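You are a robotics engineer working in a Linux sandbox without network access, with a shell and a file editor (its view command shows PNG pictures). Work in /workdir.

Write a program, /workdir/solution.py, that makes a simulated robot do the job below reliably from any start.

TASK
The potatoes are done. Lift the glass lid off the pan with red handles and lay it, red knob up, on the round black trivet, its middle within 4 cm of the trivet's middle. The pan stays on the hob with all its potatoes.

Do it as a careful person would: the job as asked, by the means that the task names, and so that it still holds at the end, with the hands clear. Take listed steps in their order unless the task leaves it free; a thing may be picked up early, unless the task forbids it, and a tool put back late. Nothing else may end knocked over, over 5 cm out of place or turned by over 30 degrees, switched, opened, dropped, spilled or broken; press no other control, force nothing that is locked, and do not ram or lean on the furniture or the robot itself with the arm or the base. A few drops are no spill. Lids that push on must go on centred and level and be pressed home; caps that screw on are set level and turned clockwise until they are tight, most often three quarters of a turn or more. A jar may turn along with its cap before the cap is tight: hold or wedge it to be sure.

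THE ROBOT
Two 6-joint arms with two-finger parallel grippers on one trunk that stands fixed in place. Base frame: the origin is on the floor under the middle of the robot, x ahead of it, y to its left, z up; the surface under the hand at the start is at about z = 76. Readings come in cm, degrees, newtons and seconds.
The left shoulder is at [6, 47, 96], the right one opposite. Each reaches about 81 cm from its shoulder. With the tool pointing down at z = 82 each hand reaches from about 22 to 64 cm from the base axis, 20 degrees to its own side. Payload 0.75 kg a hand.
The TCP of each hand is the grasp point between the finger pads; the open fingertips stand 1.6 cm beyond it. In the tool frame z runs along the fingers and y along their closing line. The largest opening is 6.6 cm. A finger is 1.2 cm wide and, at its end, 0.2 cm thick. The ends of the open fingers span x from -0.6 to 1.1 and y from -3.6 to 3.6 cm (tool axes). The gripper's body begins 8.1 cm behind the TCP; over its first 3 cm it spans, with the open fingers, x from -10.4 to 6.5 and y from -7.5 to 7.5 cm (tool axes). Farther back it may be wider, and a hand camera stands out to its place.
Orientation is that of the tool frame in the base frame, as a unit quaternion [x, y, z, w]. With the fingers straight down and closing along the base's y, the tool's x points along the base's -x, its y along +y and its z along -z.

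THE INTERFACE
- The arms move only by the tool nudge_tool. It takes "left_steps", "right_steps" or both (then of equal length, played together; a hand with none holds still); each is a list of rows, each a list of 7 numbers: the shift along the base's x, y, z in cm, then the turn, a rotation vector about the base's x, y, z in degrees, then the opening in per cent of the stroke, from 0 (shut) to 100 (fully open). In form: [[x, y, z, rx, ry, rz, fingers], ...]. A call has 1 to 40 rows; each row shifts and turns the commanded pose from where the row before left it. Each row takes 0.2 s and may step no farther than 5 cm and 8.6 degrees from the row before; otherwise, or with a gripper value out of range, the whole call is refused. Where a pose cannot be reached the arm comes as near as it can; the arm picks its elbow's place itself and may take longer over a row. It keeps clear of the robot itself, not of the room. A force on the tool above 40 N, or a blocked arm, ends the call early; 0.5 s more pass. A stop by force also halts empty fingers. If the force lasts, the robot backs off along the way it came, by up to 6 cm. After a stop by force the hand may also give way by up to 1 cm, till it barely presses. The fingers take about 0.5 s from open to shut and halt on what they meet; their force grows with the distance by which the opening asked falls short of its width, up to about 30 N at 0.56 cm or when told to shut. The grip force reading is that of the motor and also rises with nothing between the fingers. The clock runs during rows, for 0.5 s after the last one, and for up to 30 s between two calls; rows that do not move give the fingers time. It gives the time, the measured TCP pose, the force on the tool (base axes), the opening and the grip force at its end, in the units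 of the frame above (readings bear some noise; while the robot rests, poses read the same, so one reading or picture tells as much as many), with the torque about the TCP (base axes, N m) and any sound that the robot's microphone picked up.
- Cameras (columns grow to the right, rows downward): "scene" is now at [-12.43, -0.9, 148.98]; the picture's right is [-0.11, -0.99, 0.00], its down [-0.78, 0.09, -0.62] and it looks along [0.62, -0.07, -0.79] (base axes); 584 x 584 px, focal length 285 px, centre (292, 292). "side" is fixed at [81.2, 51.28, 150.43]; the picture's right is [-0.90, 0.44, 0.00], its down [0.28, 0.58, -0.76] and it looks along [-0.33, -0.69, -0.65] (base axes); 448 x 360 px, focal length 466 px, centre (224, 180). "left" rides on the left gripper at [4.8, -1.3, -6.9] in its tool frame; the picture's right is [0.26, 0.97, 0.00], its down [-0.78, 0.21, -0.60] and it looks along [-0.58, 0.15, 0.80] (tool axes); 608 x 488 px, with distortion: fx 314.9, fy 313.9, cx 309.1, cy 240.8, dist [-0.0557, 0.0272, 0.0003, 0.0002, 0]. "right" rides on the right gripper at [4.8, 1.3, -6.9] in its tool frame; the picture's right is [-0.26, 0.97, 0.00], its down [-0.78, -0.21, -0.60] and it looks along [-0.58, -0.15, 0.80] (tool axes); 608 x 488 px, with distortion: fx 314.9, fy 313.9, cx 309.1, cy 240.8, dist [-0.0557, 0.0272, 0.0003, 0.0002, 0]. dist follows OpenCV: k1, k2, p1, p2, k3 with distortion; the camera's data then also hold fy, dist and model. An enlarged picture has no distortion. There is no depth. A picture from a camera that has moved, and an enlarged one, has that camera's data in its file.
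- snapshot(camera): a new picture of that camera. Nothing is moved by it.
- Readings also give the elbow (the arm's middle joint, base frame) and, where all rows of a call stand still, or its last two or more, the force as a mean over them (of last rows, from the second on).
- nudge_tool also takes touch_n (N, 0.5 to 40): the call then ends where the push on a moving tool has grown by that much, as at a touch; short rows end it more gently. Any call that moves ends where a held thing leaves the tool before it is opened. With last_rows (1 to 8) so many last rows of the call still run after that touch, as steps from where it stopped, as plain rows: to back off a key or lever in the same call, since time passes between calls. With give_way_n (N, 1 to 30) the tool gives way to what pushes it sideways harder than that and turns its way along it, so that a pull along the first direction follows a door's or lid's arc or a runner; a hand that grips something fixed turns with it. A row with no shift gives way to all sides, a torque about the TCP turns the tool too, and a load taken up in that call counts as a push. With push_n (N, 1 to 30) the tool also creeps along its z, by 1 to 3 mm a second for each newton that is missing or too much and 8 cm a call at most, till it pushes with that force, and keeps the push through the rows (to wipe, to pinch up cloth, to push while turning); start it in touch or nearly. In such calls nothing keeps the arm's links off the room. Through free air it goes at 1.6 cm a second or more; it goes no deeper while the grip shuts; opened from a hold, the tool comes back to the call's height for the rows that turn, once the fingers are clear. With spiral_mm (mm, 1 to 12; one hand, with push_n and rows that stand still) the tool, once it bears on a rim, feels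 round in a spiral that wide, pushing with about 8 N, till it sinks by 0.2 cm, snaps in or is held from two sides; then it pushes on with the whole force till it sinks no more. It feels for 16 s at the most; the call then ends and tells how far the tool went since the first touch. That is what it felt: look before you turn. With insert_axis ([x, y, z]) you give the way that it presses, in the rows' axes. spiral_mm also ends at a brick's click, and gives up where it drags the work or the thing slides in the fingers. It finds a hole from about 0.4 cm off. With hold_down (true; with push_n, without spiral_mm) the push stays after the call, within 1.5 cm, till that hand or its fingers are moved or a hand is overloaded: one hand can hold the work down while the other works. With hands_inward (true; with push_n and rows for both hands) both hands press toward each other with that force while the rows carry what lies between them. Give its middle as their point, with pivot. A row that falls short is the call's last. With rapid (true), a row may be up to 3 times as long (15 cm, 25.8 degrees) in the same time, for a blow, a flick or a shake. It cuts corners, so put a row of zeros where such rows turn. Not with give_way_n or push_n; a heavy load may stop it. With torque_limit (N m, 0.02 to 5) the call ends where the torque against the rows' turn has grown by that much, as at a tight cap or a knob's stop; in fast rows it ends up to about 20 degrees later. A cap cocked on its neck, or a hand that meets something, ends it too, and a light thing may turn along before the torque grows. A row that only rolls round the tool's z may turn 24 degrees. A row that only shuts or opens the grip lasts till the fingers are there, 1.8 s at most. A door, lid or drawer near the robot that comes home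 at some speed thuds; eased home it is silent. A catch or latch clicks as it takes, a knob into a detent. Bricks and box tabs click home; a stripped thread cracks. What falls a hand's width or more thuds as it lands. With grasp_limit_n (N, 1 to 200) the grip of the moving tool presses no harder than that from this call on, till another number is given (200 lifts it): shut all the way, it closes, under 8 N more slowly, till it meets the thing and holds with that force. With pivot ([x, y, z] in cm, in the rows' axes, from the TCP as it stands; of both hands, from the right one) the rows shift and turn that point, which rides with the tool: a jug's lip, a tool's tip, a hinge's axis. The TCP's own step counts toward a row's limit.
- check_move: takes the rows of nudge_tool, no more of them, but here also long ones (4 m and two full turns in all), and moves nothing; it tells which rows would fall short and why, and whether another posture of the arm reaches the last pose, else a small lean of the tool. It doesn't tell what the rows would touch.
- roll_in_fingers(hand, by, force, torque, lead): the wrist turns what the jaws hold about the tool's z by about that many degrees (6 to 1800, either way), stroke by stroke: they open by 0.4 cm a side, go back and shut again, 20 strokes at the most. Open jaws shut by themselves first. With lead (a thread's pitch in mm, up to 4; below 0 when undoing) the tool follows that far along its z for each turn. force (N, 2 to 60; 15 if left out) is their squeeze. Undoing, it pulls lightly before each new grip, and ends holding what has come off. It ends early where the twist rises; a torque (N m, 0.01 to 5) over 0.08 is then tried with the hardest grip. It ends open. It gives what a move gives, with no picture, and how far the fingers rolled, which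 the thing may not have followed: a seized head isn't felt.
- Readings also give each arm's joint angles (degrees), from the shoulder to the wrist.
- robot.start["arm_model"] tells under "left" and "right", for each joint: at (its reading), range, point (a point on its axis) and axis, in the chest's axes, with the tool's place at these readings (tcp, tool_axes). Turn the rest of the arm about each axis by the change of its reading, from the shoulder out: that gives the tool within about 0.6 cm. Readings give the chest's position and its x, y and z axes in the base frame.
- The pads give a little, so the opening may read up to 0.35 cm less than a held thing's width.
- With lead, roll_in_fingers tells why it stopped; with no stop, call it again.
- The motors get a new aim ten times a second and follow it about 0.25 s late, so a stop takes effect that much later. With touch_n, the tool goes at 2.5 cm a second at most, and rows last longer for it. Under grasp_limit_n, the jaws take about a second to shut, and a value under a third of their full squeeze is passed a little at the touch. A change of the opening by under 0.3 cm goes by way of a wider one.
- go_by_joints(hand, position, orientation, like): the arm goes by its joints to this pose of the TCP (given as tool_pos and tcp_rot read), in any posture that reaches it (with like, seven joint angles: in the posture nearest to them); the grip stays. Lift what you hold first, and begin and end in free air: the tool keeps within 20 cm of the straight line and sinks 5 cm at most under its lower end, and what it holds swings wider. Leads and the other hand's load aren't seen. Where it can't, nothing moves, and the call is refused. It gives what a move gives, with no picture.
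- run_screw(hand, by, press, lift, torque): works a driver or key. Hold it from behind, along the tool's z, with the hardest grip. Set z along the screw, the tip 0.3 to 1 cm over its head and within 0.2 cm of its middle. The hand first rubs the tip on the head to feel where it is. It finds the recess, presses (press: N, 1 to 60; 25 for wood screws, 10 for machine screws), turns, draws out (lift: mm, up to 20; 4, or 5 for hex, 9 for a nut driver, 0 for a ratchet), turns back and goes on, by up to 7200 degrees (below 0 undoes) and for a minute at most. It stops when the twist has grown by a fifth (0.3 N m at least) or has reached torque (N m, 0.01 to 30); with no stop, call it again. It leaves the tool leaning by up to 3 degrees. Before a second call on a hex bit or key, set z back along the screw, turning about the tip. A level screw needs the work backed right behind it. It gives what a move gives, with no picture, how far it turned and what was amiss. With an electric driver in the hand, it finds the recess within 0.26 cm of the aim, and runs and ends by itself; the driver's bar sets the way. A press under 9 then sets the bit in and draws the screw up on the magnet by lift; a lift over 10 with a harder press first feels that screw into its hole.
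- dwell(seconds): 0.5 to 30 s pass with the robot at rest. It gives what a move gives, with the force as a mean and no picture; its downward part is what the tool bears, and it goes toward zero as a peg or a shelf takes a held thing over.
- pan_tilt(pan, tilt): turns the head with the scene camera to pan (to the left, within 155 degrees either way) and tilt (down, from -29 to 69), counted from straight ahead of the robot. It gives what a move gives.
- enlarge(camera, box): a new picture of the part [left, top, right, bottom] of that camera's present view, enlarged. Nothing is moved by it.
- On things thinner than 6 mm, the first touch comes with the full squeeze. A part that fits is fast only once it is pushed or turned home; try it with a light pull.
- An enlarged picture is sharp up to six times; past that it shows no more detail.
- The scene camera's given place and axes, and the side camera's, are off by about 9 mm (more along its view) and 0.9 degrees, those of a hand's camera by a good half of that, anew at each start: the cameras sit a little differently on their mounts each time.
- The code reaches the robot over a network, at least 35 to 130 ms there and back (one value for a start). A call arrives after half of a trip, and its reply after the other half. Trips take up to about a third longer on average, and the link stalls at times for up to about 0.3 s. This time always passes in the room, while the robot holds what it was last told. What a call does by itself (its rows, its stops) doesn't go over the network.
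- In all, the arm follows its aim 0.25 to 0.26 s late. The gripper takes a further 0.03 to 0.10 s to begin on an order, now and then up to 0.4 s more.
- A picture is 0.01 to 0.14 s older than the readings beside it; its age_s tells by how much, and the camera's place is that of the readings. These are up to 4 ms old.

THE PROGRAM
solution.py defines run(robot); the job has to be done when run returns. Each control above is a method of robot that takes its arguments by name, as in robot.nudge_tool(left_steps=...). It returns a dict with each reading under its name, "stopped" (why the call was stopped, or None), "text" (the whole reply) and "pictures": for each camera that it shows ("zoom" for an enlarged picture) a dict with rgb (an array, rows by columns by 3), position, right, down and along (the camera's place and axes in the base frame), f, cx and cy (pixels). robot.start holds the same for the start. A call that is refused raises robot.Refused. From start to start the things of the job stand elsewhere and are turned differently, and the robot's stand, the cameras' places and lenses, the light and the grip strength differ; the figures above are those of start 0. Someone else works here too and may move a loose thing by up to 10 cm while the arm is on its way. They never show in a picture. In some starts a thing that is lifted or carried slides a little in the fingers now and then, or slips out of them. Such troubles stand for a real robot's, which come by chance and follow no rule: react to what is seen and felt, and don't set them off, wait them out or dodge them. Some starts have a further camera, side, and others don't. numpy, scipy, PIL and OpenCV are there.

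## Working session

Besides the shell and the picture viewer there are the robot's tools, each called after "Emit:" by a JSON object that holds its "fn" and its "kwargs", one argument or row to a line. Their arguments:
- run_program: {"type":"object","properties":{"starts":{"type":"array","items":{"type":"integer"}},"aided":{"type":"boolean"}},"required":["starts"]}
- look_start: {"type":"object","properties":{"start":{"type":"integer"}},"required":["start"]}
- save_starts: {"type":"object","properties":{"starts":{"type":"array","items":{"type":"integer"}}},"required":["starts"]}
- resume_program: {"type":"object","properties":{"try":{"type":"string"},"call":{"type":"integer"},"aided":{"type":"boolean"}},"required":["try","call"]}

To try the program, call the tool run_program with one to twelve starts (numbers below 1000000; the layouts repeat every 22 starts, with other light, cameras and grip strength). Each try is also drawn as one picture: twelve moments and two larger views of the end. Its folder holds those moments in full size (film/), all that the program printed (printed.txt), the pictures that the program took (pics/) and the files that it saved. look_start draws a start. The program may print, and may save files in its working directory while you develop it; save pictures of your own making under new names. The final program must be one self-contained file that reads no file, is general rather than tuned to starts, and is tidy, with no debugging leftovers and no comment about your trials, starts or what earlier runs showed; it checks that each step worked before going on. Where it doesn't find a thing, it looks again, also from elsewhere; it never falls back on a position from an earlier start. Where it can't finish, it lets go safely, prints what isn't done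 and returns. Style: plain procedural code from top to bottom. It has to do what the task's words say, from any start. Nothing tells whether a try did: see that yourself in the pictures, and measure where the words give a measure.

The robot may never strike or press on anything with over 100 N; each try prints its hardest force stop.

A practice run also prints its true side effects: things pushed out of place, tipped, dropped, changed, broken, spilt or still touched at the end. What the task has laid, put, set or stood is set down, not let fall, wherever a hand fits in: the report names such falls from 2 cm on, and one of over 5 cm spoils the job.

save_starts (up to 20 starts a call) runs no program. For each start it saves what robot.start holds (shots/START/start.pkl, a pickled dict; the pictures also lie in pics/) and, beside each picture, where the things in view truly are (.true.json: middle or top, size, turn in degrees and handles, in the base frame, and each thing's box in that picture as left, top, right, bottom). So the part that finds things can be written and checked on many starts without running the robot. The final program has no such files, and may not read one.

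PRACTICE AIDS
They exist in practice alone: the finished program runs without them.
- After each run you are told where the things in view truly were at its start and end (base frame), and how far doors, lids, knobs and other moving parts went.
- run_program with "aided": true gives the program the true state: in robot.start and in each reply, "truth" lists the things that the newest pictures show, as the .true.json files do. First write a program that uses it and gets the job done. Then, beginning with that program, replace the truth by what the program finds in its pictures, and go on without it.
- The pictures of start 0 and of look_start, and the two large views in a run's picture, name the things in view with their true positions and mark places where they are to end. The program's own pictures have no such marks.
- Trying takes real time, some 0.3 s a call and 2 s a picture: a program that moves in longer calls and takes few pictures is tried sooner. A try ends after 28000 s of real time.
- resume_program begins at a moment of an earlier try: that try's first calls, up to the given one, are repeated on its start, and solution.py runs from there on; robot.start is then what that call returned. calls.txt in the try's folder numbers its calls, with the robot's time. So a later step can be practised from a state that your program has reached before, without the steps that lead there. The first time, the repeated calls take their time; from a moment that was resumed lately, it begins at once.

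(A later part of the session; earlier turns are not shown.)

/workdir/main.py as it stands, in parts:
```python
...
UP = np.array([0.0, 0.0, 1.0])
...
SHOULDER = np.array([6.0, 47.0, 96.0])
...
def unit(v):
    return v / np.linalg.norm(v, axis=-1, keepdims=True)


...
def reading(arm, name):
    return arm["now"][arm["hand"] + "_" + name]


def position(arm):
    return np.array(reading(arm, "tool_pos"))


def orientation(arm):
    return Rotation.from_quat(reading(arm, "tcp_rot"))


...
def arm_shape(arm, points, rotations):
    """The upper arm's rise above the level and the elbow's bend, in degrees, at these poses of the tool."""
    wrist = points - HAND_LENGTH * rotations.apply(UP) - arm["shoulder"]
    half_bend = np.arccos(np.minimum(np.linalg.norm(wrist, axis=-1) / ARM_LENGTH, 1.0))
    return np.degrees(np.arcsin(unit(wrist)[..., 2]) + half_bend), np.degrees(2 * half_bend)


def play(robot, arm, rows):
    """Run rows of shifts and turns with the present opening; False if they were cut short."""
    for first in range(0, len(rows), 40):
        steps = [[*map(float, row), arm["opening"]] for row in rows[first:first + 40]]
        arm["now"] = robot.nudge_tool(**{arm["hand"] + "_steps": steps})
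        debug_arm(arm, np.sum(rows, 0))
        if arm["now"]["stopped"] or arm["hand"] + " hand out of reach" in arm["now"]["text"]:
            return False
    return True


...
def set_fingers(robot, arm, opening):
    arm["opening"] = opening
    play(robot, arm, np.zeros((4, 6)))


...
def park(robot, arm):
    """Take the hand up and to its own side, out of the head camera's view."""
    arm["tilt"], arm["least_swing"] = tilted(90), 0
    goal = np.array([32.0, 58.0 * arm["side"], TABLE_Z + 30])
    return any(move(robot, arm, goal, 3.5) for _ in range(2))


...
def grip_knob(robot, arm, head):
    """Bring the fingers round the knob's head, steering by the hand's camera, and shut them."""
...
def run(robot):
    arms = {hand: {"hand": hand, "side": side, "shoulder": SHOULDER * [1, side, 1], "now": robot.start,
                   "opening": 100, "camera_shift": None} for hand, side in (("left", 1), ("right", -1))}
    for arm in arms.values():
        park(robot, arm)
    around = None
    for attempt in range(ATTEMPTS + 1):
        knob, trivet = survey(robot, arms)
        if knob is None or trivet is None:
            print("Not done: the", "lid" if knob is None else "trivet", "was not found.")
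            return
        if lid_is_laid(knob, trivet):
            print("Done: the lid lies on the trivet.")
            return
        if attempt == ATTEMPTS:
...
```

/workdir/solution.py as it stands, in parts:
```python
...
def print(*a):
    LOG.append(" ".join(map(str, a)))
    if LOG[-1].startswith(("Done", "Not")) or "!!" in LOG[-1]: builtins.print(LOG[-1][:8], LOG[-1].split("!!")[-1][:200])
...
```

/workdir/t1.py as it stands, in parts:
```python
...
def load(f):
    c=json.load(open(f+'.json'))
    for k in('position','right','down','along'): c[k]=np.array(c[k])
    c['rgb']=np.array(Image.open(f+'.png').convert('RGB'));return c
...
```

```bash
cd /workdir; for r in 0 4; do grep -v "knob fits" runs/010_start$r/log.txt | sed -n '/spot offset/,$p' | cut -c1-420; echo; done; grep -n "pitch\| r by" runs/010_start4/log.txt | head -12
```

```text
      spot offset [2.1 0.  0. ] room 1.1699631106192605
      rise (np.float64(28.732529404215068), np.float64(41.662660950943234)) (np.float64(31.57235810523858), np.float64(29.829525563994906))
32.1 r by [0. 0. 9.] at [ 70.5  -9.7 101.9] F 22 -9.9 w 4.78 q [ 27  50  40  28  29 -27] (70.0, -9.5, 98.8, 2)  
      in tool [ 0.06 -0.01 -0.  ] [-0.9   0.02 -0.44]
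36.1 r by [-7.5 -4.4  5. ] at [ 63.8 -13.7 103.5] F 29 -15.2 w 4.78 q [ 16  50  36  60  68 -64] (63.2, -13.8, 100.2, 7)  
      in tool [ 0.09  0.   -0.06] [-0.89  0.02 -0.45]
37.6 r by [-3.3  1.3 -0.2] at [ 63.9 -13.8 103.6] F 14 -3.8 w 4.78 q [ 16  50  36  60  68 -65] (63.3, -13.8, 100.3, 7) !! ['stopped in row 3 (right hand): the force on the tool passed its limit at 40 N (the readings are from after the']
39.2 r by [0. 0. 0.] at [ 63.8 -13.8 103.4] F 12 -3.1 w 6.61 q [ 16  50  36  60  68 -65] (45.3, -8.8, 85.2, 32)  
      rise (np.float64(28.73946624852771), np.float64(25.55183913003871)) (np.float64(31.139303758171465), np.float64(16.641909028905914))
42.5 r by [-1.4 -0.8  7. ] at [ 62.8 -14.2 109.9] F 3 -3.1 w 6.61 q [ 16  50  24  57  75 -53] (45.3, -8.8, 85.2, 32)  
48.7 r by [-1.  -4.9  2. ] at [ 62.  -19.2 111.2] F 33 5.4 w 6.61 q [ 11  36  50  62  68 -70] (45.3, -8.8, 85.2, 32)  
54.7 r by [-30.  -38.8  -5.2] at [ 31.6 -58.2 108.5] F 17 8.4 w 6.61 q [-25 -15 101   2  94 -76] (45.3, -8.8, 85.2, 32)  
      trivet [28.11 -0.46 77.4 ] 0.77 0.74
      trivet [28.11 -0.54 77.4 ] 0.76 0.77
      laid? [41.9  -9.31 88.3 ] [18.85 -9.65  5.2 ] [-0.47  0.06  0.88]
Not done: the lid does not lie on the trivet.

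      spot offset [0. 0. 0.] room 1.3161607132530833
      rise (np.float64(13.402071877840354), np.float64(13.478815966105484)) (np.float64(20.754014405398465), np.float64(10.784928928506794))
35.9 r by [-1.4 -0.8  9. ] at [ 73.3  -9.2 100.3] F 12 -11.1 w 4.84 q [ 27  62  20  18  33 -23] (73.7, -10.1, 97.1, 4)  
      in tool [ 0.12 -0.02  0.06] [-0.89  0.01 -0.46]
39.1 r by [-7.6 -4.3  5. ] at [ 70.2 -11.2  99.4] F 3 -2.5 w 4.84 q [ 19  68  10  49  57 -54] (70.2, -11.8, 98.5, 7) !! ['right hand out of reach, approached as far as the arm can: row 10 (row 10: the arm is stretched; short by 0.9 ', 'stopped in row 11 (right hand): the arm was blocked; the commanded pose is now the measured one']
40.5 r by [0. 0. 0.] at [ 70.1 -11.1  98.4] F 5 -3.3 w 6.59 q [ 19  69   9  49  57 -53] (69.8, -11.8, 93.7, 5)  
      rise (np.float64(12.85276371091429), np.float64(4.708724534465497)) (np.float64(22.86058818148804), np.float64(10.934982365745853))
44.3 r by [-1.7 -1.   7. ] at [ 68.8 -11.8 104. ] F 14 -11.8 w 6.59 q [ 19  64   9  46  62 -48] (69.8, -11.8, 93.7, 5)  
47.8 r by [-1.1 -4.9  2. ] at [ 67.4 -16.8 108.4] F 5 3.4 w 6.59 q [ 12  65   2  60  73 -62] (69.8, -11.8, 93.7, 5)  
52.0 r by [-35.4 -41.2  -2.4] at [ 67.2 -17.6 107.9] F 14 -6.3 w 6.59 q [ 11  65   2  60  75 -61] (69.8, -11.8, 93.7, 5) !! ['right hand out of reach, approached as far as the arm can: row 18 (row 18: joint 3 at its end (1 is at the sho']
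54.9 r by [-35.2 -40.4  -1.9] at [ 67.2 -18.1 106.3] F 12 -9.7 w 6.59 q [ 11  65   4  59  77 -62] (69.8, -11.8, 93.7, 5) !! ['right hand out of reach, approached as far as the arm can: row 12 (row 12: joint 3 at its end (1 is at the sho']
      trivet [ 32.33 -10.34  77.4 ] 0.98 1.0
      trivet [ 32.26 -10.44  77.4 ] 1.0 1.0
      laid? [ 69.79 -11.82  95.61] [57.4  -4.25  5.2 ] [-0.05 -0.04  1.  ]
Not done: the lid does not lie on the trivet.

2:9.0 r by [-12.3 -17.5   9.6] at [ 32.2 -58.  105.6] F 8 -6.0 w 6.58 q [-24 -13 105   1  90 -72] (74.7, -9.7, 93.0, 0)  
8:16.2 r by [31.7 40.1 -3.6] at [ 63.5 -18.2 102.1] F 17 3.2 w 6.58 q [ 20  27  85  88  22 -97] (74.7, -9.7, 93.0, 0)  
12:      pitch 20 stretch (np.float64(39.42983674415725), np.float64(57.19724989523959))
13:19.4 r by [ 4.8  4.6 -2.9] at [ 68.4 -13.6  99. ] F 19 3.6 w 6.58 q [ 24  41  67  80  17 -89] (74.7, -9.7, 93.0, 0)  
16:      pitch 20 stretch (np.float64(30.920288253412238), np.float64(44.09428150027126))
17:22.3 r by [ 2.5  2.1 -1.2] at [ 71.  -11.4  97.7] F 21 5.5 w 6.58 q [ 25  49  54  59  16 -67] (74.7, -9.7, 93.0, 0)  
20:      pitch 20 stretch (np.float64(23.488290206116712), np.float64(31.542896083250827))
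21:25.3 r by [ 1.8  1.4 -0.7] at [ 72.8 -10.1  96.8] F 24 5.6 w 6.58 q [ 26  56  42  44  17 -51] (74.7, -9.7, 93.0, 0)  
24:      pitch 20 stretch (np.float64(14.64051518180653), np.float64(15.895371027074816))
25:29.8 r by [ 1.3  1.3 -0.7] at [74.3 -8.7 96.2] F 7 4.1 w 6.58 q [ 27  66  24  26  23 -32] (74.7, -9.7, 93.0, 0)  
28:31.7 r by [0. 0. 0.] at [74.3 -8.6 96.2] F 7 4.2 w 4.86 q [ 27  66  24  26  23 -32] (74.8, -9.7, 93.0, 0)  
33:35.9 r by [-1.4 -0.8  9. ] at [ 73.3  -9.2 100.3] F 12 -11.1 w 4.84 q [ 27  62  20  18  33 -23] (73.7, -10.1, 97.1, 4)  
```

```bash
cd /workdir; python3 - <<'X'
s = open("main.py").read()
s = s.replace('''        debug_arm(arm, np.sum(rows, 0))
        if arm["now"]["stopped"] or arm["hand"] + " hand out of reach" in arm["now"]["text"]:
            return False
''', '''        for step in steps:
            arm["aim"] = arm["aim"] + step[:3]
            arm["aim_rotation"] = Rotation.from_rotvec(step[3:6], degrees=True) * arm["aim_rotation"]
        debug_arm(arm, np.sum(rows, 0))
        if arm["now"]["stopped"] or arm["hand"] + " hand out of reach" in arm["now"]["text"]:
            arm["aim"], arm["aim_rotation"] = position(arm), orientation(arm)
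            return False
''')
s = s.replace('''    for arm in arms.values():
        park(robot, arm)
''', '''    for arm in arms.values():
        arm["aim"], arm["aim_rotation"] = position(arm), orientation(arm)
        park(robot, arm)
''')
open("main.py", "w").write(s)
X
cat > exp_tail.py <<'X'
import pickle
def fk(model, q):
    R = Rotation.identity(); t = np.zeros(3); pts = []; axs = []
    for p, a, at, qi in zip(model["point"], model["axis"], model["at"], q):
        if not any(a): continue
        p = R.apply(p) + t; a = R.apply(a); a = a / np.linalg.norm(a); pts.append(p + [0, 0, 96]); axs.append(a)
        r = Rotation.from_rotvec(np.radians(qi - at) * a)
        R = r * R; t = r.apply(t - p) + p
    return R.apply(model["tcp"]) + t + [0, 0, 96], R * Rotation.from_matrix(np.array(model["tool_axes"]).T), np.array(pts), np.array(axs)
def Q(q6): return np.r_[q6[:2], 0, q6[2:]]
def ik6(model, p, R, q0):
    def f(q):
        a, b = fk(model, Q(q))[:2]
        return np.r_[a - p, 20 * (b * R.inv()).as_rotvec()]
    return least_squares(f, q0).x
REC = []
def lag(arm):
    m = arm["model"]; q = np.array(reading(arm, "joint angles"))[[0, 1, 3, 4, 5, 6]]
    p, R = fk(m, Q(q))[:2]
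    return q, ik6(m, p + arm["aim"] - position(arm), arm["aim_rotation"] * orientation(arm).inv() * R, q) - q
def debug_arm(arm, d):
    n, h = arm["now"], arm["hand"]
    if "model" not in arm: return
    q, dq = lag(arm); F = np.array(n[h + "_wrist_force"]); az = np.radians(q[0])
    t = [(x["centre"][2], x["tilt"]) for x in n.get("truth", []) if x["name"] in ("glass pan lid",)]
    REC.append((q, dq, F, np.array(n[h + "_ft_torque"]), n[h + "_grip_width"], position(arm), arm["aim"]))
    print("%.1f z %.1f Fr %.0f Fz %.0f" % (n["clock"], position(arm)[2], F[0] * np.cos(az) + F[1] * np.sin(az), F[2]), q[[1, 2, 4]], dq.round(1), *t, "STOP" if n["stopped"] else "")
def joints_by(robot, arm, d, rows=3):
    q, dq = lag(arm); qc = q + dq
    ps = [fk(arm["model"], Q(qc + np.array(d) * s))[:2] for s in np.linspace(0, 1, rows + 1)]
    R0 = ps[0][1]
    pts = np.array([p - 20 * R.apply(UP) + 20 * R0.apply(UP) for p, R in ps])
    return play(robot, arm, np.r_[np.c_[np.diff(pts, axis=0), np.zeros((rows, 3))], np.zeros((1, 6))])
def prepare(robot):
    arms = {hand: {"hand": hand, "side": side, "shoulder": SHOULDER * [1, side, 1], "now": robot.start, "opening": 100, "camera_shift": None} for hand, side in (("left", 1), ("right", -1))}
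    arm = arms["right"]; arm["aim"], arm["aim_rotation"] = position(arm), orientation(arm); arm["model"] = robot.start["arm_model"]["right"]
    park(robot, arm)
    head = np.array([x for x in robot.start["truth"] if x["name"] == "glass pan lid"][0]["handles"][0])
    grip_knob(robot, arm, head)
    return arm
def debug(*a): pass
np.set_printoptions(precision=2, suppress=True, linewidth=250)
X
cat main.py exp_tail.py > solution.py; cat >> solution.py <<'X'
def run(robot):
    arm = prepare(robot)
    joints_by(robot, arm, [0, 0, -12, 0, 0, 0], 8)
    for i in range(14):
        if not joints_by(robot, arm, [0, -1.5, 0, 0, 0, 0]): break
    for i in range(6):
        if not joints_by(robot, arm, [0, 1.5, 0, 0, 0, 0]) or position(arm)[2] < 101: break
    pickle.dump(REC, open("rec.pkl", "wb"))
X
```

```text
(no output)
```

Emit:
{"fn": "run_program", "kwargs": {
  "starts": [0],
  "aided": true
}}

```text
start 0: the program ran to its end; ended at 33 s after 20 calls; force stops 1, the hardest at 40 N; side effects: pan lid is still touched; pan lid does not stay where it was left; picture: runs/011_start0/film.png
truly, at the start (base frame, cm): glass pan lid middle [69.7, -9.7, 93.0], turned -90.0 degrees; trivet middle [29.5, -0.1, 76.9], turned -97.0 degrees; hob power key middle [51.3, -19.3, 82.2], slid to -0.0 (shut 0.0, open 0.2); more heat key middle [51.4, -11.0, 82.2], slid to -0.0 (shut 0.0, open 0.2); less heat key middle [51.5, 0.0, 82.2], slid to -0.0 (shut 0.0, open 0.2); induction hob middle [65.0, -9.9, 79.1], turned -90.0 degrees; two-handled pan middle [69.7, -9.7, 86.2], turned -107.0 degrees; teaspoon middle [65.5, -39.0, 76.7], turned -6.0 degrees; clear water bottle middle [77.2, -32.2, 88.1], turned -90.0 degrees
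truly, at the end (base frame, cm): glass pan lid middle [69.6, -9.9, 95.3], turned -90.0 degrees; trivet middle [29.5, -0.1, 76.9], turned -97.0 degrees; two-handled pan middle [69.7, -9.7, 86.2], turned -107.0 degrees; baby potato middle [67.2, -5.6, 84.2], turned -20.0 degrees; baby potato middle [65.7, -10.8, 83.9], turned -90.0 degrees; baby potato middle [68.1, -16.3, 84.0], turned -115.0 degrees; induction hob middle [65.0, -9.9, 79.1], turned -90.0 degrees; more heat key middle [51.4, -11.0, 82.2], slid to -0.0 (shut 0.0, open 0.2); less heat key middle [51.5, 0.0, 82.2], slid to -0.0 (shut 0.0, open 0.2); hob power key middle [51.3, -19.3, 82.2], slid to -0.0 (shut 0.0, open 0.2); clear water bottle middle [77.2, -32.2, 88.1], turned -90.0 degrees; teaspoon middle [65.5, -39.0, 76.7], turned -6.0 degrees; blue bottle cap middle [82.5, -40.0, 76.8], turned -90.0 degrees
truly, parts that move: hob power key slides from 0 (shut) to 2 (open) mm: -0 at the start, -0 to -0 on the way, -0 at the end; more heat key slides from 0 (shut) to 2 (open) mm: -0 at the start, -0 to -0 on the way, -0 at the end; less heat key slides from 0 (shut) to 2 (open) mm: -0 at the start, -0 to -0 on the way, -0 at the end
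4.2 z 106.5 Fr -11 Fz -8 [-14.2 104.3  90.9] [ 0.1 -0.4  1.3 -1.1 -1.9 -0.2] (93.0, 0) 
9.0 z 102.2 Fr -16 Fz 1 [20.9 93.9 33. ] [ 0.6  0.  -0.   1.  -1.7 -1. ] (93.0, 0) 
12.9 z 99.8 Fr -18 Fz 2 [33.6 76.5 20.5] [ 0.5 -0.1 -0.   0.1 -1.5 -0.1] (93.0, 0) 
15.4 z 98.4 Fr -20 Fz 3 [39.7 67.2 18.5] [ 0.5 -0.  -0.3 -1.5 -1.3  1.7] (93.0, 0) 
17.7 z 97.1 Fr -20 Fz 5 [45.5 59.2 17.8] [ 0.4 -0.1 -0.3 -2.4 -1.1  2.5] (93.0, 0) 
20.1 z 96.1 Fr -22 Fz 4 [50.3 52.  18.3] [ 0.6 -0.1 -0.4 -3.3 -1.1  3.1] (93.0, 0) 
22.3 z 96.1 Fr -8 Fz 4 [50.5 51.5 18.2] [ 0.5 -0.4  0.1 -2.7 -1.1  2.4] (93.0, 0) 
25.3 z 100.8 Fr -34 Fz -7 [51.4 39.9 27.8] [ 0.3 -1.2 -0.4 -2.  -0.7  2.2] (97.7, 1) 
26.7 z 100.5 Fr -11 Fz -10 [51.4 39.8 29.1] [ 0.3 -2.8 -0.2 -1.7 -0.6  1.9] (97.4, 2) 
28.2 z 100.3 Fr 4 Fz -12 [51.4 39.4 30.5] [ 0.3 -4.1  0.  -1.7 -0.6  1.8] (97.3, 3) 
29.6 z 100.2 Fr 20 Fz -15 [51.3 39.1 32. ] [ 0.3 -5.7  0.6 -1.5 -1.   1.7] (97.1, 5) 
31.1 z 99.8 Fr -13 Fz -4 [51.3 39.  33.5] [ 0.3 -7.1  0.5 -1.6 -0.9  1.7] (96.8, 6) STOP
32.5 z 98.4 Fr -1 Fz 0 [52.6 39.1 32.5] [ 0.  -0.   0.4  0.4 -0.7 -0.3] (95.3, 6)
```

```bash
cd /workdir; cat >> exp_tail.py <<'X'
def swing_by(robot, arm, deg, base, rows=14):
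    p0, R0 = arm["aim"], arm["aim_rotation"]; w = p0 - 20 * R0.apply(UP) - arm["shoulder"]
    s = np.linspace(0, 1, rows + 1)[:, None]
    B = Rotation.from_rotvec(np.radians(base) * s * UP); R = B * Rotation.from_rotvec(np.radians(deg) * s * UP) * R0
    pts = arm["shoulder"] + B.apply(w) + 20 * R.apply(UP)
    return play(robot, arm, np.c_[np.diff(pts, axis=0), (R[1:] * R[:-1].inv()).as_rotvec(degrees=True)])
def joints_by(robot, arm, d, rows=3):
    p0, R0 = arm["aim"], arm["aim_rotation"]; w = p0 - 20 * R0.apply(UP) - arm["shoulder"]
    up, bend = arm_shape(arm, p0, R0); way = unit(w * [1, 1, 0]); s = np.linspace(0, 1, rows + 1)
    u = np.radians(up - d[1] * s); f = u - np.radians(bend + d[2] * s)
    pts = 30.3 * ((np.cos(u) + np.cos(f))[:, None] * way + (np.sin(u) + np.sin(f))[:, None] * UP)
    return play(robot, arm, np.r_[np.c_[np.diff(pts, axis=0), np.zeros((rows, 3))], np.zeros((1, 6))])
X
cat main.py exp_tail.py > solution.py; cat >> solution.py <<'X'
def run(robot):
    arm = prepare(robot)
    bend = arm_shape(arm, arm["aim"], arm["aim_rotation"])[1]
    joints_by(robot, arm, [0, -3 if bend > 30 else -7, -min(12, bend - 10), 0, 0, 0], 8)
    swing_by(robot, arm, 70, -18)
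    for i in range(9):
        if not joints_by(robot, arm, [0, -1.5, 0, 0, 0, 0]): break
    pickle.dump(REC, open("rec.pkl", "wb"))
X
```

```text
(no output)
```

Emit:
{"fn": "run_program", "kwargs": {
  "starts": [0,4],
  "aided": true
}}

```text
start 0: the program ran to its end; ended at 31 s after 18 calls; force stops 1, the hardest at 40 N; side effects: pan lid is still touched; picture: runs/012_start0/film.png
truly, at the start (base frame, cm): glass pan lid middle [69.7, -9.7, 93.0], turned -90.0 degrees; trivet middle [29.5, -0.1, 76.9], turned -97.0 degrees; hob power key middle [51.3, -19.3, 82.2], slid to -0.0 (shut 0.0, open 0.2); more heat key middle [51.4, -11.0, 82.2], slid to -0.0 (shut 0.0, open 0.2); less heat key middle [51.5, 0.0, 82.2], slid to -0.0 (shut 0.0, open 0.2); induction hob middle [65.0, -9.9, 79.1], turned -90.0 degrees; two-handled pan middle [69.7, -9.7, 86.2], turned -107.0 degrees; teaspoon middle [65.5, -39.0, 76.7], turned -6.0 degrees; clear water bottle middle [77.2, -32.2, 88.1], turned -90.0 degrees
truly, at the end (base frame, cm): glass pan lid middle [60.3, -20.0, 100.3], turned -39.0 degrees; trivet middle [29.5, -0.1, 76.9], turned -97.0 degrees; baby potato middle [65.7, -10.8, 83.9], turned -90.0 degrees; two-handled pan middle [69.7, -9.7, 86.2], turned -107.0 degrees; hob power key middle [51.3, -19.3, 82.2], slid to -0.0 (shut 0.0, open 0.2); more heat key middle [51.4, -11.0, 82.2], slid to -0.0 (shut 0.0, open 0.2); baby potato middle [67.2, -5.6, 84.2], turned -20.0 degrees; induction hob middle [65.0, -9.9, 79.1], turned -90.0 degrees; baby potato middle [74.0, -8.0, 84.1], turned -55.0 degrees; baby potato middle [71.2, -5.1, 84.0], turned -55.0 degrees; clear water bottle middle [77.2, -32.2, 88.1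], turned -90.0 degrees; less heat key middle [51.5, 0.0, 82.2], slid to -0.0 (shut 0.0, open 0.2); teaspoon middle [65.5, -39.0, 76.7], turned -6.0 degrees; blue bottle cap middle [82.5, -40.0, 76.8], turned -90.0 degrees; sauce bowl middle [71.0, -52.5, 79.4], turned -90.0 degrees
truly, parts that move: hob power key slides from 0 (shut) to 2 (open) mm: -0 at the start, -0 to -0 on the way, -0 at the end; more heat key slides from 0 (shut) to 2 (open) mm: -0 at the start, -0 to -0 on the way, -0 at the end; less heat key slides from 0 (shut) to 2 (open) mm: -0 at the start, -0 to -0 on the way, -0 at the end
4.2 z 106.5 Fr -11 Fz -8 [-14.1 104.2  91.1] [ 0.2 -0.5  1.5 -1.1 -2.2  0. ] (93.0, 0) 
9.0 z 102.2 Fr -15 Fz 1 [20.9 93.7 32.6] [ 0.6  0.1  0.2  1.8 -1.6 -2. ] (93.0, 0) 
12.6 z 99.5 Fr -16 Fz 4 [33.9 77.4 20. ] [ 0.4 -0.1 -0.2  0.2 -1.2 -0.2] (93.0, 0) 
15.0 z 98.4 Fr -19 Fz 3 [39.8 67.8 18.2] [ 0.5  0.  -0.4 -1.9 -1.3  2. ] (93.0, 0) 
17.1 z 97.0 Fr -20 Fz 4 [45.4 60.  17.1] [ 0.4 -0.  -0.4 -2.1 -1.1  2. ] (93.0, 0) 
19.4 z 96.1 Fr -22 Fz 5 [50.4 52.5 17.2] [ 0.6 -0.2 -0.2 -3.1 -1.2  3.2] (93.0, 0) 
21.5 z 96.1 Fr -20 Fz 5 [50.5 52.3 17.2] [ 0.5 -0.3  0.1 -3.2 -1.3  3.2] (93.0, 0) 
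24.5 z 101.0 Fr -10 Fz -12 [50.8 40.  29.3] [ 0.3 -3.7  0.4 -1.1 -1.1  1. ] (98.0, 3) 
27.9 z 103.7 Fr 11 Fz -3 [50.9 36.6 85.8] [-0.  -4.   4.2  0.6 -1.6 -2.5] (100.3, 3) 
29.3 z 103.8 Fr -7 Fz -12 [50.8 36.5 86.7] [-0.  -5.3  3.9  0.4 -1.7 -2.3] (100.4, 5) 
30.9 z 103.8 Fr 11 Fz 1 [50.6 36.9 87.1] [ 0.  -6.6  3.6  0.5 -1.6 -1.5] (100.3, 5) STOP

start 4: the program ran to its end; ended at 37 s after 21 calls; force stops 0; side effects: pan lid is still touched; picture: runs/012_start4/film.png
truly, at the start (base frame, cm): glass pan lid middle [74.7, -9.7, 93.0], turned -90.0 degrees; trivet middle [32.5, -10.6, 76.9], turned -3.0 degrees; less heat key middle [56.5, 0.0, 82.2], slid to -0.0 (shut 0.0, open 0.2); hob power key middle [56.3, -19.3, 82.2], slid to -0.0 (shut 0.0, open 0.2); skimmer middle [56.5, -56.0, 76.9], turned 88.0 degrees; more heat key middle [56.4, -11.0, 82.2], slid to -0.0 (shut 0.0, open 0.2); teaspoon middle [70.5, -39.0, 76.7], turned -6.0 degrees; right table drawer middle [44.9, -60.0, 66.1], slid to 0.0 (shut 0.0, open 32.0); sauce bowl middle [76.0, -52.5, 79.4], turned -90.0 degrees; clear water bottle middle [82.2, -32.2, 88.1], turned -90.0 degrees; induction hob middle [70.0, -9.9, 79.1], turned -90.0 degrees; two-handled pan middle [74.8, -9.7, 86.2], turned -107.0 degrees
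truly, at the end (base frame, cm): glass pan lid middle [64.3, -18.6, 95.0], turned -43.0 degrees; trivet middle [32.5, -10.6, 76.9], turned -3.0 degrees; two-handled pan middle [74.6, -9.7, 86.2], turned -107.0 degrees; hob power key middle [56.3, -19.3, 82.2], slid to -0.0 (shut 0.0, open 0.2); more heat key middle [56.4, -11.0, 82.2], slid to -0.0 (shut 0.0, open 0.2); baby potato middle [72.1, -5.7, 84.2], turned -20.0 degrees; induction hob middle [70.0, -9.9, 79.1], turned -90.0 degrees; baby potato middle [75.7, -5.0, 84.0], turned -56.0 degrees; clear water bottle middle [82.2, -32.2, 88.1], turned -90.0 degrees; less heat key middle [56.5, 0.0, 82.2], slid to -0.0 (shut 0.0, open 0.2); teaspoon middle [70.5, -39.0, 76.7], turned -6.0 degrees; blue bottle cap middle [87.5, -40.0, 76.8], turned -90.0 degrees; sauce bowl middle [76.0, -52.5, 79.4], turned -90.0 degrees; skimmer middle [56.5, -56.0, 76.9], turned 88.0 degrees
truly, parts that move: less heat key slides from 0 (shut) to 2 (open) mm: -0 at the start, -0 to -0 on the way, -0 at the end; hob power key slides from 0 (shut) to 2 (open) mm: -0 at the start, -0 to -0 on the way, -0 at the end; more heat key slides from 0 (shut) to 2 (open) mm: -0 at the start, -0 to -0 on the way, -0 at the end; right table drawer slides from 0 (shut) to 320 (open) mm: 0 at the start, 0 to 0 on the way, 0 at the end
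3.0 z 105.4 Fr 2 Fz -8 [-12.5 104.8  90. ] [ 0.4 -2.   0.8 -0.9 -1.1  0.2] (93.0, 0) 
8.0 z 102.9 Fr -16 Fz 2 [25.6 85.1 22.8] [ 0.3 -0.1 -0.4 -0.  -0.7  0.3] (93.0, 0) 
11.2 z 99.0 Fr -18 Fz 4 [40.7 66.8 16.9] [ 0.2 -0.3 -0.4 -1.3 -0.6  1.3] (93.0, 0) 
14.0 z 97.9 Fr -21 Fz 6 [48.7 54.1 15.7] [ 0.4 -0.4 -0.2 -2.6 -0.5  2.7] (93.0, 0) 
17.0 z 96.8 Fr -24 Fz 5 [55.8 42.5 16.5] [ 0.3 -0.3 -0.6 -3.8  0.1  3.7] (93.0, 0) 
21.8 z 96.1 Fr -27 Fz 4 [65.8 23.8 23. ] [ 0.4 -0.9  0.7 -1.9 -0.3  1.9] (93.0, 0) 
23.9 z 96.1 Fr -25 Fz 4 [66.2 23.1 23.2] [ 0.3 -1.3  1.3 -1.5 -0.4  1.4] (93.0, 0) 
26.8 z 98.1 Fr 29 Fz -17 [64.6 19.3 33.3] [ 0.3 -6.4  0.6 -1.   0.1  1.2] (95.0, 7) 
30.3 z 97.2 Fr -2 Fz -3 [71.1  9.4 80.7] [-1.8 -3.7 -8.   3.1  7.4  1.4] (96.9, 15) STOP
31.6 z 97.6 Fr 0 Fz -6 [70.  10.6 80.7] [-0.1 -0.3 -1.6  0.1  0.7  0.2] (95.5, 10) 
33.0 z 97.4 Fr -6 Fz -14 [70.7  9.3 81.6] [-0.1 -2.3 -0.6  0.1  0.5  0.4] (95.3, 10) 
34.5 z 97.6 Fr -9 Fz -20 [70.7  9.1 82.1] [-0.1 -4.3  0.8  0.   0.5  0.2] (95.5, 10) 
35.8 z 97.3 Fr -18 Fz -29 [71.3  8.2 82.7] [-0.1 -7.1  3.   0.1  0.2  0. ] (95.2, 8) 
37.2 z 98.2 Fr 1 Fz 1 [68.6 11.9 81.9] [-0.1 -6.  -0.7 -0.2  1.6  3.3] (95.0, 7) STOP
```

```bash
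cd /workdir; cat >> exp_tail.py <<'X'
import re
def probe(robot, arm):
    w = arm["aim"] - 20 * arm["aim_rotation"].apply(UP) - arm["shoulder"]; way = unit(w * [1, 1, 0]); out = []
    for d in (20 * way, 20 * way + 30 * UP, 20 * way - 25 * UP):
        t = robot.check_move(right_steps=[[*map(float, d), 0, 0, 0, arm["opening"]]])["text"]
        m = re.search(r"short by ([\d.]+) cm and ([\d.]+)", t)
        out.append((m.groups() if m else t[:300], round(float(np.linalg.norm(w + d)) - 60.58, 1)))
    print("   probe", out)
X
cat main.py exp_tail.py > solution.py; cat >> solution.py <<'X'
def run(robot):
    arm = prepare(robot)
    probe(robot, arm)
    joints_by(robot, arm, [0, -3, -12, 0, 0, 0], 8)
    probe(robot, arm)
    swing_by(robot, arm, 70, -18)
    probe(robot, arm)
    joints_by(robot, arm, [0, -1.5, 0, 0, 0, 0])
    for i in range(3):
        arm["now"] = robot.dwell(seconds=1.0); debug_arm(arm, None)
    probe(robot, arm)
    set_fingers(robot, arm, 100)
    arm["now"] = robot.dwell(seconds=1.0); debug_arm(arm, None)
    print(arm["aim"], position(arm))
    for i in range(3):
        if not joints_by(robot, arm, [0, -1.5, 0, 0, 0, 0]): break
    swing_by(robot, arm, -70, 18)
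    for i in range(2):
        if not joints_by(robot, arm, [0, -1.5, 0, 0, 0, 0]): break
    pickle.dump(REC, open("rec.pkl", "wb"))
X
```

```text
(no output)
```

Emit:
{"fn": "run_program", "kwargs": {
  "starts": [0],
  "aided": true
}}

```text
start 0: the program ran to its end; ended at 49 s after 40 calls; force stops 0; side effects: pan lid was dropped, not set down; glass pan lid was let fall 13 cm into its place; picture: runs/013_start0/film.png
truly, at the start (base frame, cm): glass pan lid middle [69.7, -9.7, 93.0], turned -90.0 degrees; trivet middle [29.5, -0.1, 76.9], turned -97.0 degrees; hob power key middle [51.3, -19.3, 82.2], slid to -0.0 (shut 0.0, open 0.2); more heat key middle [51.4, -11.0, 82.2], slid to -0.0 (shut 0.0, open 0.2); less heat key middle [51.5, 0.0, 82.2], slid to -0.0 (shut 0.0, open 0.2); induction hob middle [65.0, -9.9, 79.1], turned -90.0 degrees; two-handled pan middle [69.7, -9.7, 86.2], turned -107.0 degrees; teaspoon middle [65.5, -39.0, 76.7], turned -6.0 degrees; clear water bottle middle [77.2, -32.2, 88.1], turned -90.0 degrees
truly, at the end (base frame, cm): glass pan lid middle [55.0, -31.2, 86.2], turned -51.0 degrees; trivet middle [29.5, -0.1, 76.9], turned -97.0 degrees; two-handled pan middle [69.7, -9.7, 86.2], turned -107.0 degrees; baby potato middle [65.7, -10.9, 83.9], turned -90.0 degrees; baby potato middle [67.2, -5.7, 84.2], turned -20.0 degrees; baby potato middle [68.0, -16.3, 84.0], turned -115.0 degrees; baby potato middle [73.8, -12.6, 84.0], turned -40.0 degrees; baby potato middle [74.0, -8.0, 84.1], turned -55.0 degrees; baby potato middle [71.3, -5.2, 84.0], turned -55.0 degrees; less heat key middle [51.5, 0.0, 82.2], slid to -0.0 (shut 0.0, open 0.2); induction hob middle [65.0,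 -9.9, 79.1], turned -90.0 degrees; more heat key middle [51.4, -11.0, 82.2], slid to -0.0 (shut 0.0, open 0.2); clear water bottle middle [77.2, -32.2, 88.1], turned -90.0 degrees; hob power key middle [51.3, -19.3, 82.2], slid to -0.0 (shut 0.0, open 0.2); teaspoon middle [65.5, -39.0, 76.7], turned -6.0 degrees
truly, parts that move: hob power key slides from 0 (shut) to 2 (open) mm: -0 at the start, -0 to -0 on the way, -0 at the end; more heat key slides from 0 (shut) to 2 (open) mm: -0 at the start, -0 to -0 on the way, -0 at the end; less heat key slides from 0 (shut) to 2 (open) mm: -0 at the start, -0 to -0 on the way, -0 at the end
4.2 z 106.5 Fr -11 Fz -8 [-14.2 104.3  90.9] [ 0.1 -0.4  1.3 -1.1 -1.9 -0.2] (93.0, 0) 
9.0 z 102.2 Fr -16 Fz 1 [21.  93.6 33. ] [ 0.7 -0.   0.2  1.6 -1.7 -1.6] (93.0, 0) 
12.6 z 99.8 Fr -16 Fz 4 [33.6 77.  20. ] [ 0.4 -0.1 -0.4 -1.8 -1.1  1.7] (93.0, 0) 
15.1 z 98.5 Fr -20 Fz 3 [39.7 66.9 18.7] [ 0.3  0.1 -0.5 -2.  -0.9  1.9] (93.0, 0) 
17.1 z 97.0 Fr -21 Fz 4 [45.4 59.3 18. ] [ 0.4 -0.  -0.5 -2.5 -1.   2.5] (93.0, 0) 
19.5 z 96.1 Fr -25 Fz 3 [50.6 51.2 18.3] [ 0.5 -0.3  0.  -2.  -1.1  1.9] (93.0, 0) 
21.6 z 96.1 Fr -12 Fz 3 [50.8 51.  18.2] [ 0.4 -0.5  0.2 -2.9 -0.8  2.6] (93.0, 0) 
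   probe [(('16.4', '0.0'), 16.2), (('31.0', '0.0'), 24.9), (('25.7', '0.0'), 17.4)]
24.8 z 101.2 Fr -10 Fz -12 [51.  38.6 31.2] [ 0.4 -3.7  0.5 -1.9 -1.3  1.7] (98.2, 3) 
   probe [(('18.3', '0.0'), 17.5), (('34.0', '0.0'), 29.2), (('27.5', '0.0'), 15.8)]
28.4 z 103.7 Fr -21 Fz -11 [51.2 35.4 86.4] [-0.1 -3.8  3.7  0.6 -1.4 -2.8] (100.3, 3) 
   probe [(('18.7', '0.0'), 17.5), (('34.5', '0.0'), 29.2), (('28.5', '0.0'), 15.8)]
30.1 z 103.8 Fr -3 Fz -12 [51.1 35.3 87.2] [-0.  -5.4  3.9  0.3 -1.7 -2.3] (100.4, 5) 
31.7 z 103.9 Fr -1 Fz -11 [51.1 35.2 87.2] [ 0.  -5.4  4.1  0.4 -1.8 -2.4] (100.5, 4) 
33.2 z 104.0 Fr 2 Fz -10 [51.  35.2 87.2] [ 0.  -5.3  4.2  0.3 -1.8 -2.3] (100.5, 4) 
34.9 z 104.0 Fr 4 Fz -9 [51.  35.1 87.3] [ 0.  -5.3  4.2  0.4 -1.8 -2.4] (100.6, 4) 
   probe [(('18.7', '0.0'), 17.4), (('34.5', '0.0'), 29.6), (('28.1', '0.0'), 15.2)]
36.7 z 104.4 Fr 5 Fz -6 [50.8 35.  87.3] [ 0.  -4.8  3.9 -0.  -1.6 -2.2] (86.2, 41) 
38.3 z 104.5 Fr 8 Fz -5 [50.7 35.  87.3] [ 0.  -5.1  4.4 -0.1 -1.9 -2.4] (86.2, 41) 
[ 60.35 -20.21 107.24] [ 61.   -20.08 104.52]
39.7 z 106.1 Fr 10 Fz -6 [49.2 34.9 87.7] [ 0.  -5.   4.4 -0.2 -1.7 -2.3] (86.2, 41) 
41.1 z 107.6 Fr 9 Fz -5 [47.8 34.9 88.3] [ 0.  -5.   4.3 -0.4 -1.6 -2.4] (86.2, 41) 
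42.5 z 109.2 Fr 12 Fz -3 [46.2 34.8 88.9] [ 0.  -4.8  4.2 -0.5 -1.5 -2.3] (86.2, 41) 
45.9 z 108.2 Fr 38 Fz 6 [45.  37.4 36.4] [ 0.5 -3.8  1.9 -2.1 -0.9  1.5] (86.2, 41) 
47.3 z 109.8 Fr 31 Fz 3 [43.4 37.6 37.3] [ 0.4 -3.5  1.4 -1.7 -0.2  1.4] (86.2, 41) 
48.7 z 111.1 Fr 26 Fz 2 [42.  37.6 38.8] [ 0.4 -3.7  1.6 -1.8 -0.5  1.5] (86.2, 41)
```

```bash
cd /workdir; cat > kin.py <<'X'
import numpy as np, pickle
from scipy.spatial.transform import Rotation as Rot
np.set_printoptions(precision=2, suppress=True, linewidth=250)
def fk(q, side=-1):
    q = np.radians(q); u = np.radians(78.69) - q[1]; f = np.pi / 2 - q[1] - q[2]
    B = Rot.from_rotvec([0, 0, q[0]])
    e = B.apply([30.594 * np.cos(u), 0, 30.594 * np.sin(u)]); w = e + B.apply([30 * np.cos(f), 0, 30 * np.sin(f)])
    R = B * Rot.from_rotvec([0, np.pi / 2 - f, 0]) * Rot.from_euler("ZYZ", q[3:])
    return np.array([6, 47 * side, 96]) + w + 20 * R.apply([0, 0, 1]), R
if __name__ == "__main__":
    for q, dq, F, T, w, p, aim in pickle.load(open("runs/013_start0/rec.pkl", "rb")):
        print(q, p - fk(q)[0], aim - p, F, T)
X
python3 kin.py
```

```text
[-23.  -14.2 104.3   1.1  90.9 -71.5] [-0.02 -0.01 -0.01] [ 0.   -0.36 -0.5 ] [-9.5  5.2 -8.4] [-0.03 -0.38 -0.01]
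[  16.9   21.    93.6   88.9   33.  -103.2] [-0.06 -0.03 -0.01] [0.15 0.22 0.01] [-14.2  -6.6   0.8] [0.06 0.03 0.36]
[ 23.   33.6  77.   82.5  20.  -86.8] [-0.04 -0.02  0.11] [0.11 0.11 0.26] [-14.8  -7.2   3.9] [0.   0.03 0.39]
[ 24.6  39.7  66.9  62.6  18.7 -65.1] [-0.06 -0.04  0.07] [0.17 0.14 0.24] [-17.4  -8.9   2.9] [0.07 0.2  0.23]
[ 25.6  45.4  59.3  55.7  18.  -57.3] [-0.   -0.06  0.05] [0.13 0.16 0.36] [-19.   -8.2   4. ] [0.02 0.24 0.29]
[ 26.3  50.6  51.2  45.6  18.3 -46. ] [-0.05  0.    0.04] [-0.    0.21  0.39] [-23.4  -8.4   2.6] [ 0.13 -0.23 -0.22]
[ 26.4  50.8  51.   46.2  18.2 -46.5] [-0.02 -0.02  0.05] [-0.03  0.07  0.41] [-11.6  -4.2   2.7] [ 0.05 -0.19 -0.23]
[ 26.4  51.   38.6  25.8  31.2 -24.6] [-0.06  0.02 -0.02] [-0.34 -0.16  4.58] [ -8.7  -4.4 -12.2] [ 0.24 -0.27 -0.18]
[  8.9  51.2  35.4  65.2  86.4 -77.7] [-0.03 -0.01  0.11] [-0.47 -0.13  2.05] [-20.8  -2.4 -10.9] [-0.18 -0.12 -0.3 ]
[  8.8  51.1  35.3  65.3  87.2 -76.9] [-0.04  0.01  0.01] [-0.7  -0.11  3.45] [ -3.5   0.5 -11.7] [-0.06 -0.25 -0.27]
[  8.8  51.1  35.2  65.3  87.2 -76.9] [-0.05 -0.02  0.03] [-0.7  -0.08  3.37] [ -1.    1.3 -10.7] [-0.09 -0.19 -0.28]
[  8.8  51.   35.2  65.3  87.2 -76.9] [-0.04 -0.01  0.03] [-0.7  -0.09  3.27] [  2.1   1.  -10. ] [-0.07 -0.19 -0.25]
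[  8.8  51.   35.1  65.3  87.3 -76.8] [-0.01 -0.02  0.04] [-0.7  -0.08  3.21] [ 3.5  0.3 -9.4] [-0.04 -0.13 -0.23]
[  8.8  50.8  35.   65.7  87.3 -76.8] [-0.03 -0.03  0.05] [-0.65 -0.12  2.81] [ 5.1  1.  -6.4] [-0.14 -0.08 -0.06]
[  8.8  50.7  35.   65.7  87.3 -76.8] [-0.01 -0.02  0.04] [-0.65 -0.13  2.72] [ 7.8  1.2 -5.1] [-0.14 -0.05 -0.04]
[  8.8  49.2  34.9  65.8  87.7 -75.5] [-0.03 -0.02  0.  ] [-0.77 -0.17  2.61] [ 9.9  3.1 -5.6] [-0.11 -0.23 -0.31]
[  8.8  47.8  34.9  65.8  88.3 -74. ] [-0.02 -0.04  0.1 ] [-0.87 -0.18  2.55] [ 8.9  1.9 -5.2] [-0.04 -0.16 -0.31]
[  8.8  46.2  34.8  65.8  88.9 -72.6] [-0.04 -0.04  0.06] [-0.91 -0.19  2.39] [12.1  3.3 -2.7] [-0.01 -0.17 -0.32]
[ 26.4  45.   37.4  22.5  36.4 -20.3] [ 0.01 -0.08  0.03] [-0.85 -0.32  3.31] [34.5 15.2  5.8] [-0.06  0.27  0.14]
[ 26.4  43.4  37.6  21.5  37.3 -19.3] [-0.05 -0.04  0.07] [-0.93 -0.33  3.15] [28.8 12.4  2.9] [ 0.2  -0.26 -0.1 ]
[ 26.4  42.   37.6  20.8  38.8 -18.5] [-0.07  0.01  0.09] [-0.97 -0.42  3.24] [24.2 10.5  1.9] [ 0.21 -0.23 -0.06]
```

```bash
cd /workdir; cat > exp_tail2.py <<'X'
def ifk(q, side=-1):
    q = np.radians(q); u = np.radians(78.69) - q[1]; f = np.pi / 2 - q[1] - q[2]
    B = Rotation.from_rotvec([0, 0, q[0]])
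    e = B.apply([30.594 * np.cos(u), 0, 30.594 * np.sin(u)]); w = e + B.apply([30 * np.cos(f), 0, 30 * np.sin(f)])
    R = B * Rotation.from_rotvec([0, np.pi / 2 - f, 0]) * Rotation.from_euler("ZYZ", q[3:])
    return np.array([6, 47 * side, 96]) + w + 20 * R.apply([0, 0, 1]), R
def Q(q6): return np.r_[q6[:2], 0, q6[2:]]
def q6(n): return np.array(n["right_joint angles"])[[0, 1, 3, 4, 5, 6]]
def goq(robot, qc, quiet=False):
    p, R = ifk(qc)
    n = robot.go_by_joints(hand="right", position=p.tolist(), orientation=R.as_quat().tolist(), like=Q(qc).tolist())
    q = q6(n); F = np.array(n["right_wrist_force"]); az = np.radians(q[0])
    REC.append((q, qc.copy(), F, np.array(n["right_ft_torque"]), n["right_grip_width"], n["clock"], bool(n["stopped"])))
    if not quiet: print("%.1f z %.1f Fr %.0f Fz %.0f" % (n["clock"], n["right_tool_pos"][2], F[0] * np.cos(az) + F[1] * np.sin(az), F[2]), q[[1, 2, 4]], (qc - q)[[1, 2, 4]].round(1), "STOP" if n["stopped"] else "")
    return n
X
cat main.py exp_tail.py exp_tail2.py > solution.py; cat >> solution.py <<'X'
def run(robot):
    qc = np.array([26.5, 40, 40, 0, 35, 0.0])
    goq(robot, qc)
    for j, d, k in ((2, -0.6, 5), (2, 0.6, 6), (2, -0.6, 2), (1, -1.0, 6), (1, 1.0, 6), (4, -1, 4), (4, 1, 4)):
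        print("joint", j)
        for i in range(k):
            qc[j] += d; goq(robot, qc)
    pickle.dump(REC, open("rec.pkl", "wb"))
X
```

```text
(no output)
```

Emit:
{"fn": "run_program", "kwargs": {
  "starts": [0],
  "aided": true
}}

```text
start 0: the program ran to its end; ended at 29 s after 34 calls; force stops 0; side effects: none; picture: runs/014_start0/film.png
truly, at the start (base frame, cm): glass pan lid middle [69.7, -9.7, 93.0], turned -90.0 degrees; trivet middle [29.5, -0.1, 76.9], turned -97.0 degrees; hob power key middle [51.3, -19.3, 82.2], slid to -0.0 (shut 0.0, open 0.2); more heat key middle [51.4, -11.0, 82.2], slid to -0.0 (shut 0.0, open 0.2); less heat key middle [51.5, 0.0, 82.2], slid to -0.0 (shut 0.0, open 0.2); induction hob middle [65.0, -9.9, 79.1], turned -90.0 degrees; two-handled pan middle [69.7, -9.7, 86.2], turned -107.0 degrees; teaspoon middle [65.5, -39.0, 76.7], turned -6.0 degrees; clear water bottle middle [77.2, -32.2, 88.1], turned -90.0 degrees
truly, at the end (base frame, cm): glass pan lid middle [69.7, -9.7, 93.0], turned -90.0 degrees; trivet middle [29.5, -0.1, 76.9], turned -97.0 degrees; two-handled pan middle [69.7, -9.7, 86.2], turned -107.0 degrees; less heat key middle [51.5, 0.0, 82.2], slid to -0.0 (shut 0.0, open 0.2); clear water bottle middle [77.2, -32.2, 88.1], turned -90.0 degrees; induction hob middle [65.0, -9.9, 79.1], turned -90.0 degrees; more heat key middle [51.4, -11.0, 82.2], slid to -0.0 (shut 0.0, open 0.2); hob power key middle [51.3, -19.3, 82.2], slid to -0.0 (shut 0.0, open 0.2); teaspoon middle [65.5, -39.0, 76.7], turned -6.0 degrees; blue bottle cap middle [82.5, -40.0, 76.8], turned -90.0 degrees
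truly, parts that move: hob power key slides from 0 (shut) to 2 (open) mm: -0 at the start, -0 to -0 on the way, -0 at the end; more heat key slides from 0 (shut) to 2 (open) mm: -0 at the start, -0 to -0 on the way, -0 at the end; less heat key slides from 0 (shut) to 2 (open) mm: -0 at the start, -0 to -0 on the way, -0 at the end
1.7 z 110.5 Fr -29 Fz -8 [40.6 40.4 35.9] [-0.6 -0.4 -0.9] 
joint 2
2.5 z 111.0 Fr -30 Fz -9 [40.7 39.7 35.6] [-0.7 -0.3 -0.6] 
3.3 z 111.5 Fr -18 Fz -4 [40.8 39.1 35.4] [-0.8 -0.3 -0.4] 
4.1 z 111.8 Fr -0 Fz 2 [40.8 38.9 35.1] [-0.8 -0.7 -0.1] 
4.9 z 112.4 Fr -11 Fz -1 [40.8 38.  35.3] [-0.8 -0.4 -0.3] 
5.7 z 113.2 Fr -33 Fz -11 [40.9 36.8 35.9] [-0.9  0.2 -0.9] 
joint 2
6.5 z 112.7 Fr 12 Fz 8 [40.9 37.8 34.9] [-0.9 -0.2  0.1] 
7.3 z 112.3 Fr 3 Fz 4 [40.9 38.3 35. ] [-0.9 -0.1  0. ] 
8.1 z 112.0 Fr 2 Fz 4 [40.9 38.4 35.2] [-0.9  0.4 -0.2] 
8.9 z 111.2 Fr 11 Fz 7 [40.9 39.5 35. ] [-0.9 -0.1  0. ] 
9.7 z 110.9 Fr -5 Fz 1 [40.9 39.7 35.2] [-0.9  0.3 -0.2] 
10.5 z 110.2 Fr 11 Fz 8 [40.9 40.6 35.1] [-0.9  0.  -0.1] 
joint 2
11.3 z 110.3 Fr -4 Fz 1 [40.9 40.5 35.2] [-0.9 -0.5 -0.2] 
12.1 z 110.7 Fr -6 Fz 0 [41.  40.  35.2] [-1.  -0.6 -0.2] 
joint 1
12.9 z 110.9 Fr -16 Fz -9 [41.  39.6 35.5] [-2.  -0.2 -0.5] 
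13.9 z 111.2 Fr 29 Fz 6 [40.9 39.3 35.5] [-2.9  0.1 -0.5] 
14.7 z 111.5 Fr 1 Fz -9 [40.7 39.2 35.8] [-3.7  0.2 -0.8] 
15.5 z 113.2 Fr 30 Fz 7 [39.4 39.2 35.5] [-3.4  0.2 -0.5] 
16.3 z 114.3 Fr 15 Fz -1 [38.4 39.2 35.5] [-3.4  0.2 -0.5] 
17.1 z 115.9 Fr 36 Fz 12 [37.1 39.4 35.3] [-3.1  0.  -0.3] 
joint 1
17.9 z 115.8 Fr 26 Fz 11 [37.1 39.6 35.2] [-2.1 -0.2 -0.2] 
18.8 z 115.7 Fr -6 Fz -1 [37.1 39.8 34.9] [-1.1 -0.4  0.1] 
19.6 z 115.1 Fr -25 Fz -9 [37.6 39.7 35.2] [-0.6 -0.3 -0.2] 
20.4 z 113.7 Fr -31 Fz -12 [38.8 39.4 35.6] [-0.8  0.  -0.6] 
21.2 z 112.9 Fr -8 Fz 2 [39.6 39.4 35.4] [-0.6  0.  -0.4] 
22.0 z 111.4 Fr -22 Fz -6 [40.7 39.5 35.2] [-0.7 -0.1 -0.2] 
joint 4
22.9 z 111.6 Fr -19 Fz -4 [40.7 39.5 34.7] [-0.7 -0.1 -0.7] 
23.7 z 111.9 Fr 1 Fz 5 [40.8 39.5 33.4] [-0.8 -0.1 -0.4] 
24.5 z 112.0 Fr -22 Fz -5 [40.8 39.5 33. ] [-0.8 -0.1 -1. ] 
25.3 z 112.4 Fr -27 Fz -7 [40.8 39.4 31.9] [-0.8  0.  -0.9] 
joint 4
26.1 z 112.3 Fr -26 Fz -7 [40.8 39.4 32.2] [-0.8  0.  -0.2] 
26.9 z 111.8 Fr -25 Fz -7 [40.8 39.6 33.3] [-0.8 -0.2 -0.3] 
27.7 z 111.6 Fr 6 Fz 4 [40.8 39.5 33.9] [-0.8 -0.1  0.1] 
28.5 z 111.3 Fr 6 Fz 6 [40.8 39.6 34.7] [-0.8 -0.2  0.3]
```

```bash
cd /workdir; cat main.py exp_tail.py exp_tail2.py > solution.py; cat >> solution.py <<'X'
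def run(robot):
    arm = prepare(robot)
    joints_by(robot, arm, [0, -3, -13, 0, 0, 0], 8)
    swing_by(robot, arm, 70, -18)
    qc = q6(arm["now"]); qc[1] -= 2
    goq(robot, qc)
    for i in range(14):
        qc[1] -= 1; goq(robot, qc)
    pickle.dump(REC, open("rec.pkl", "wb"))
X
```

```text
(no output)
```

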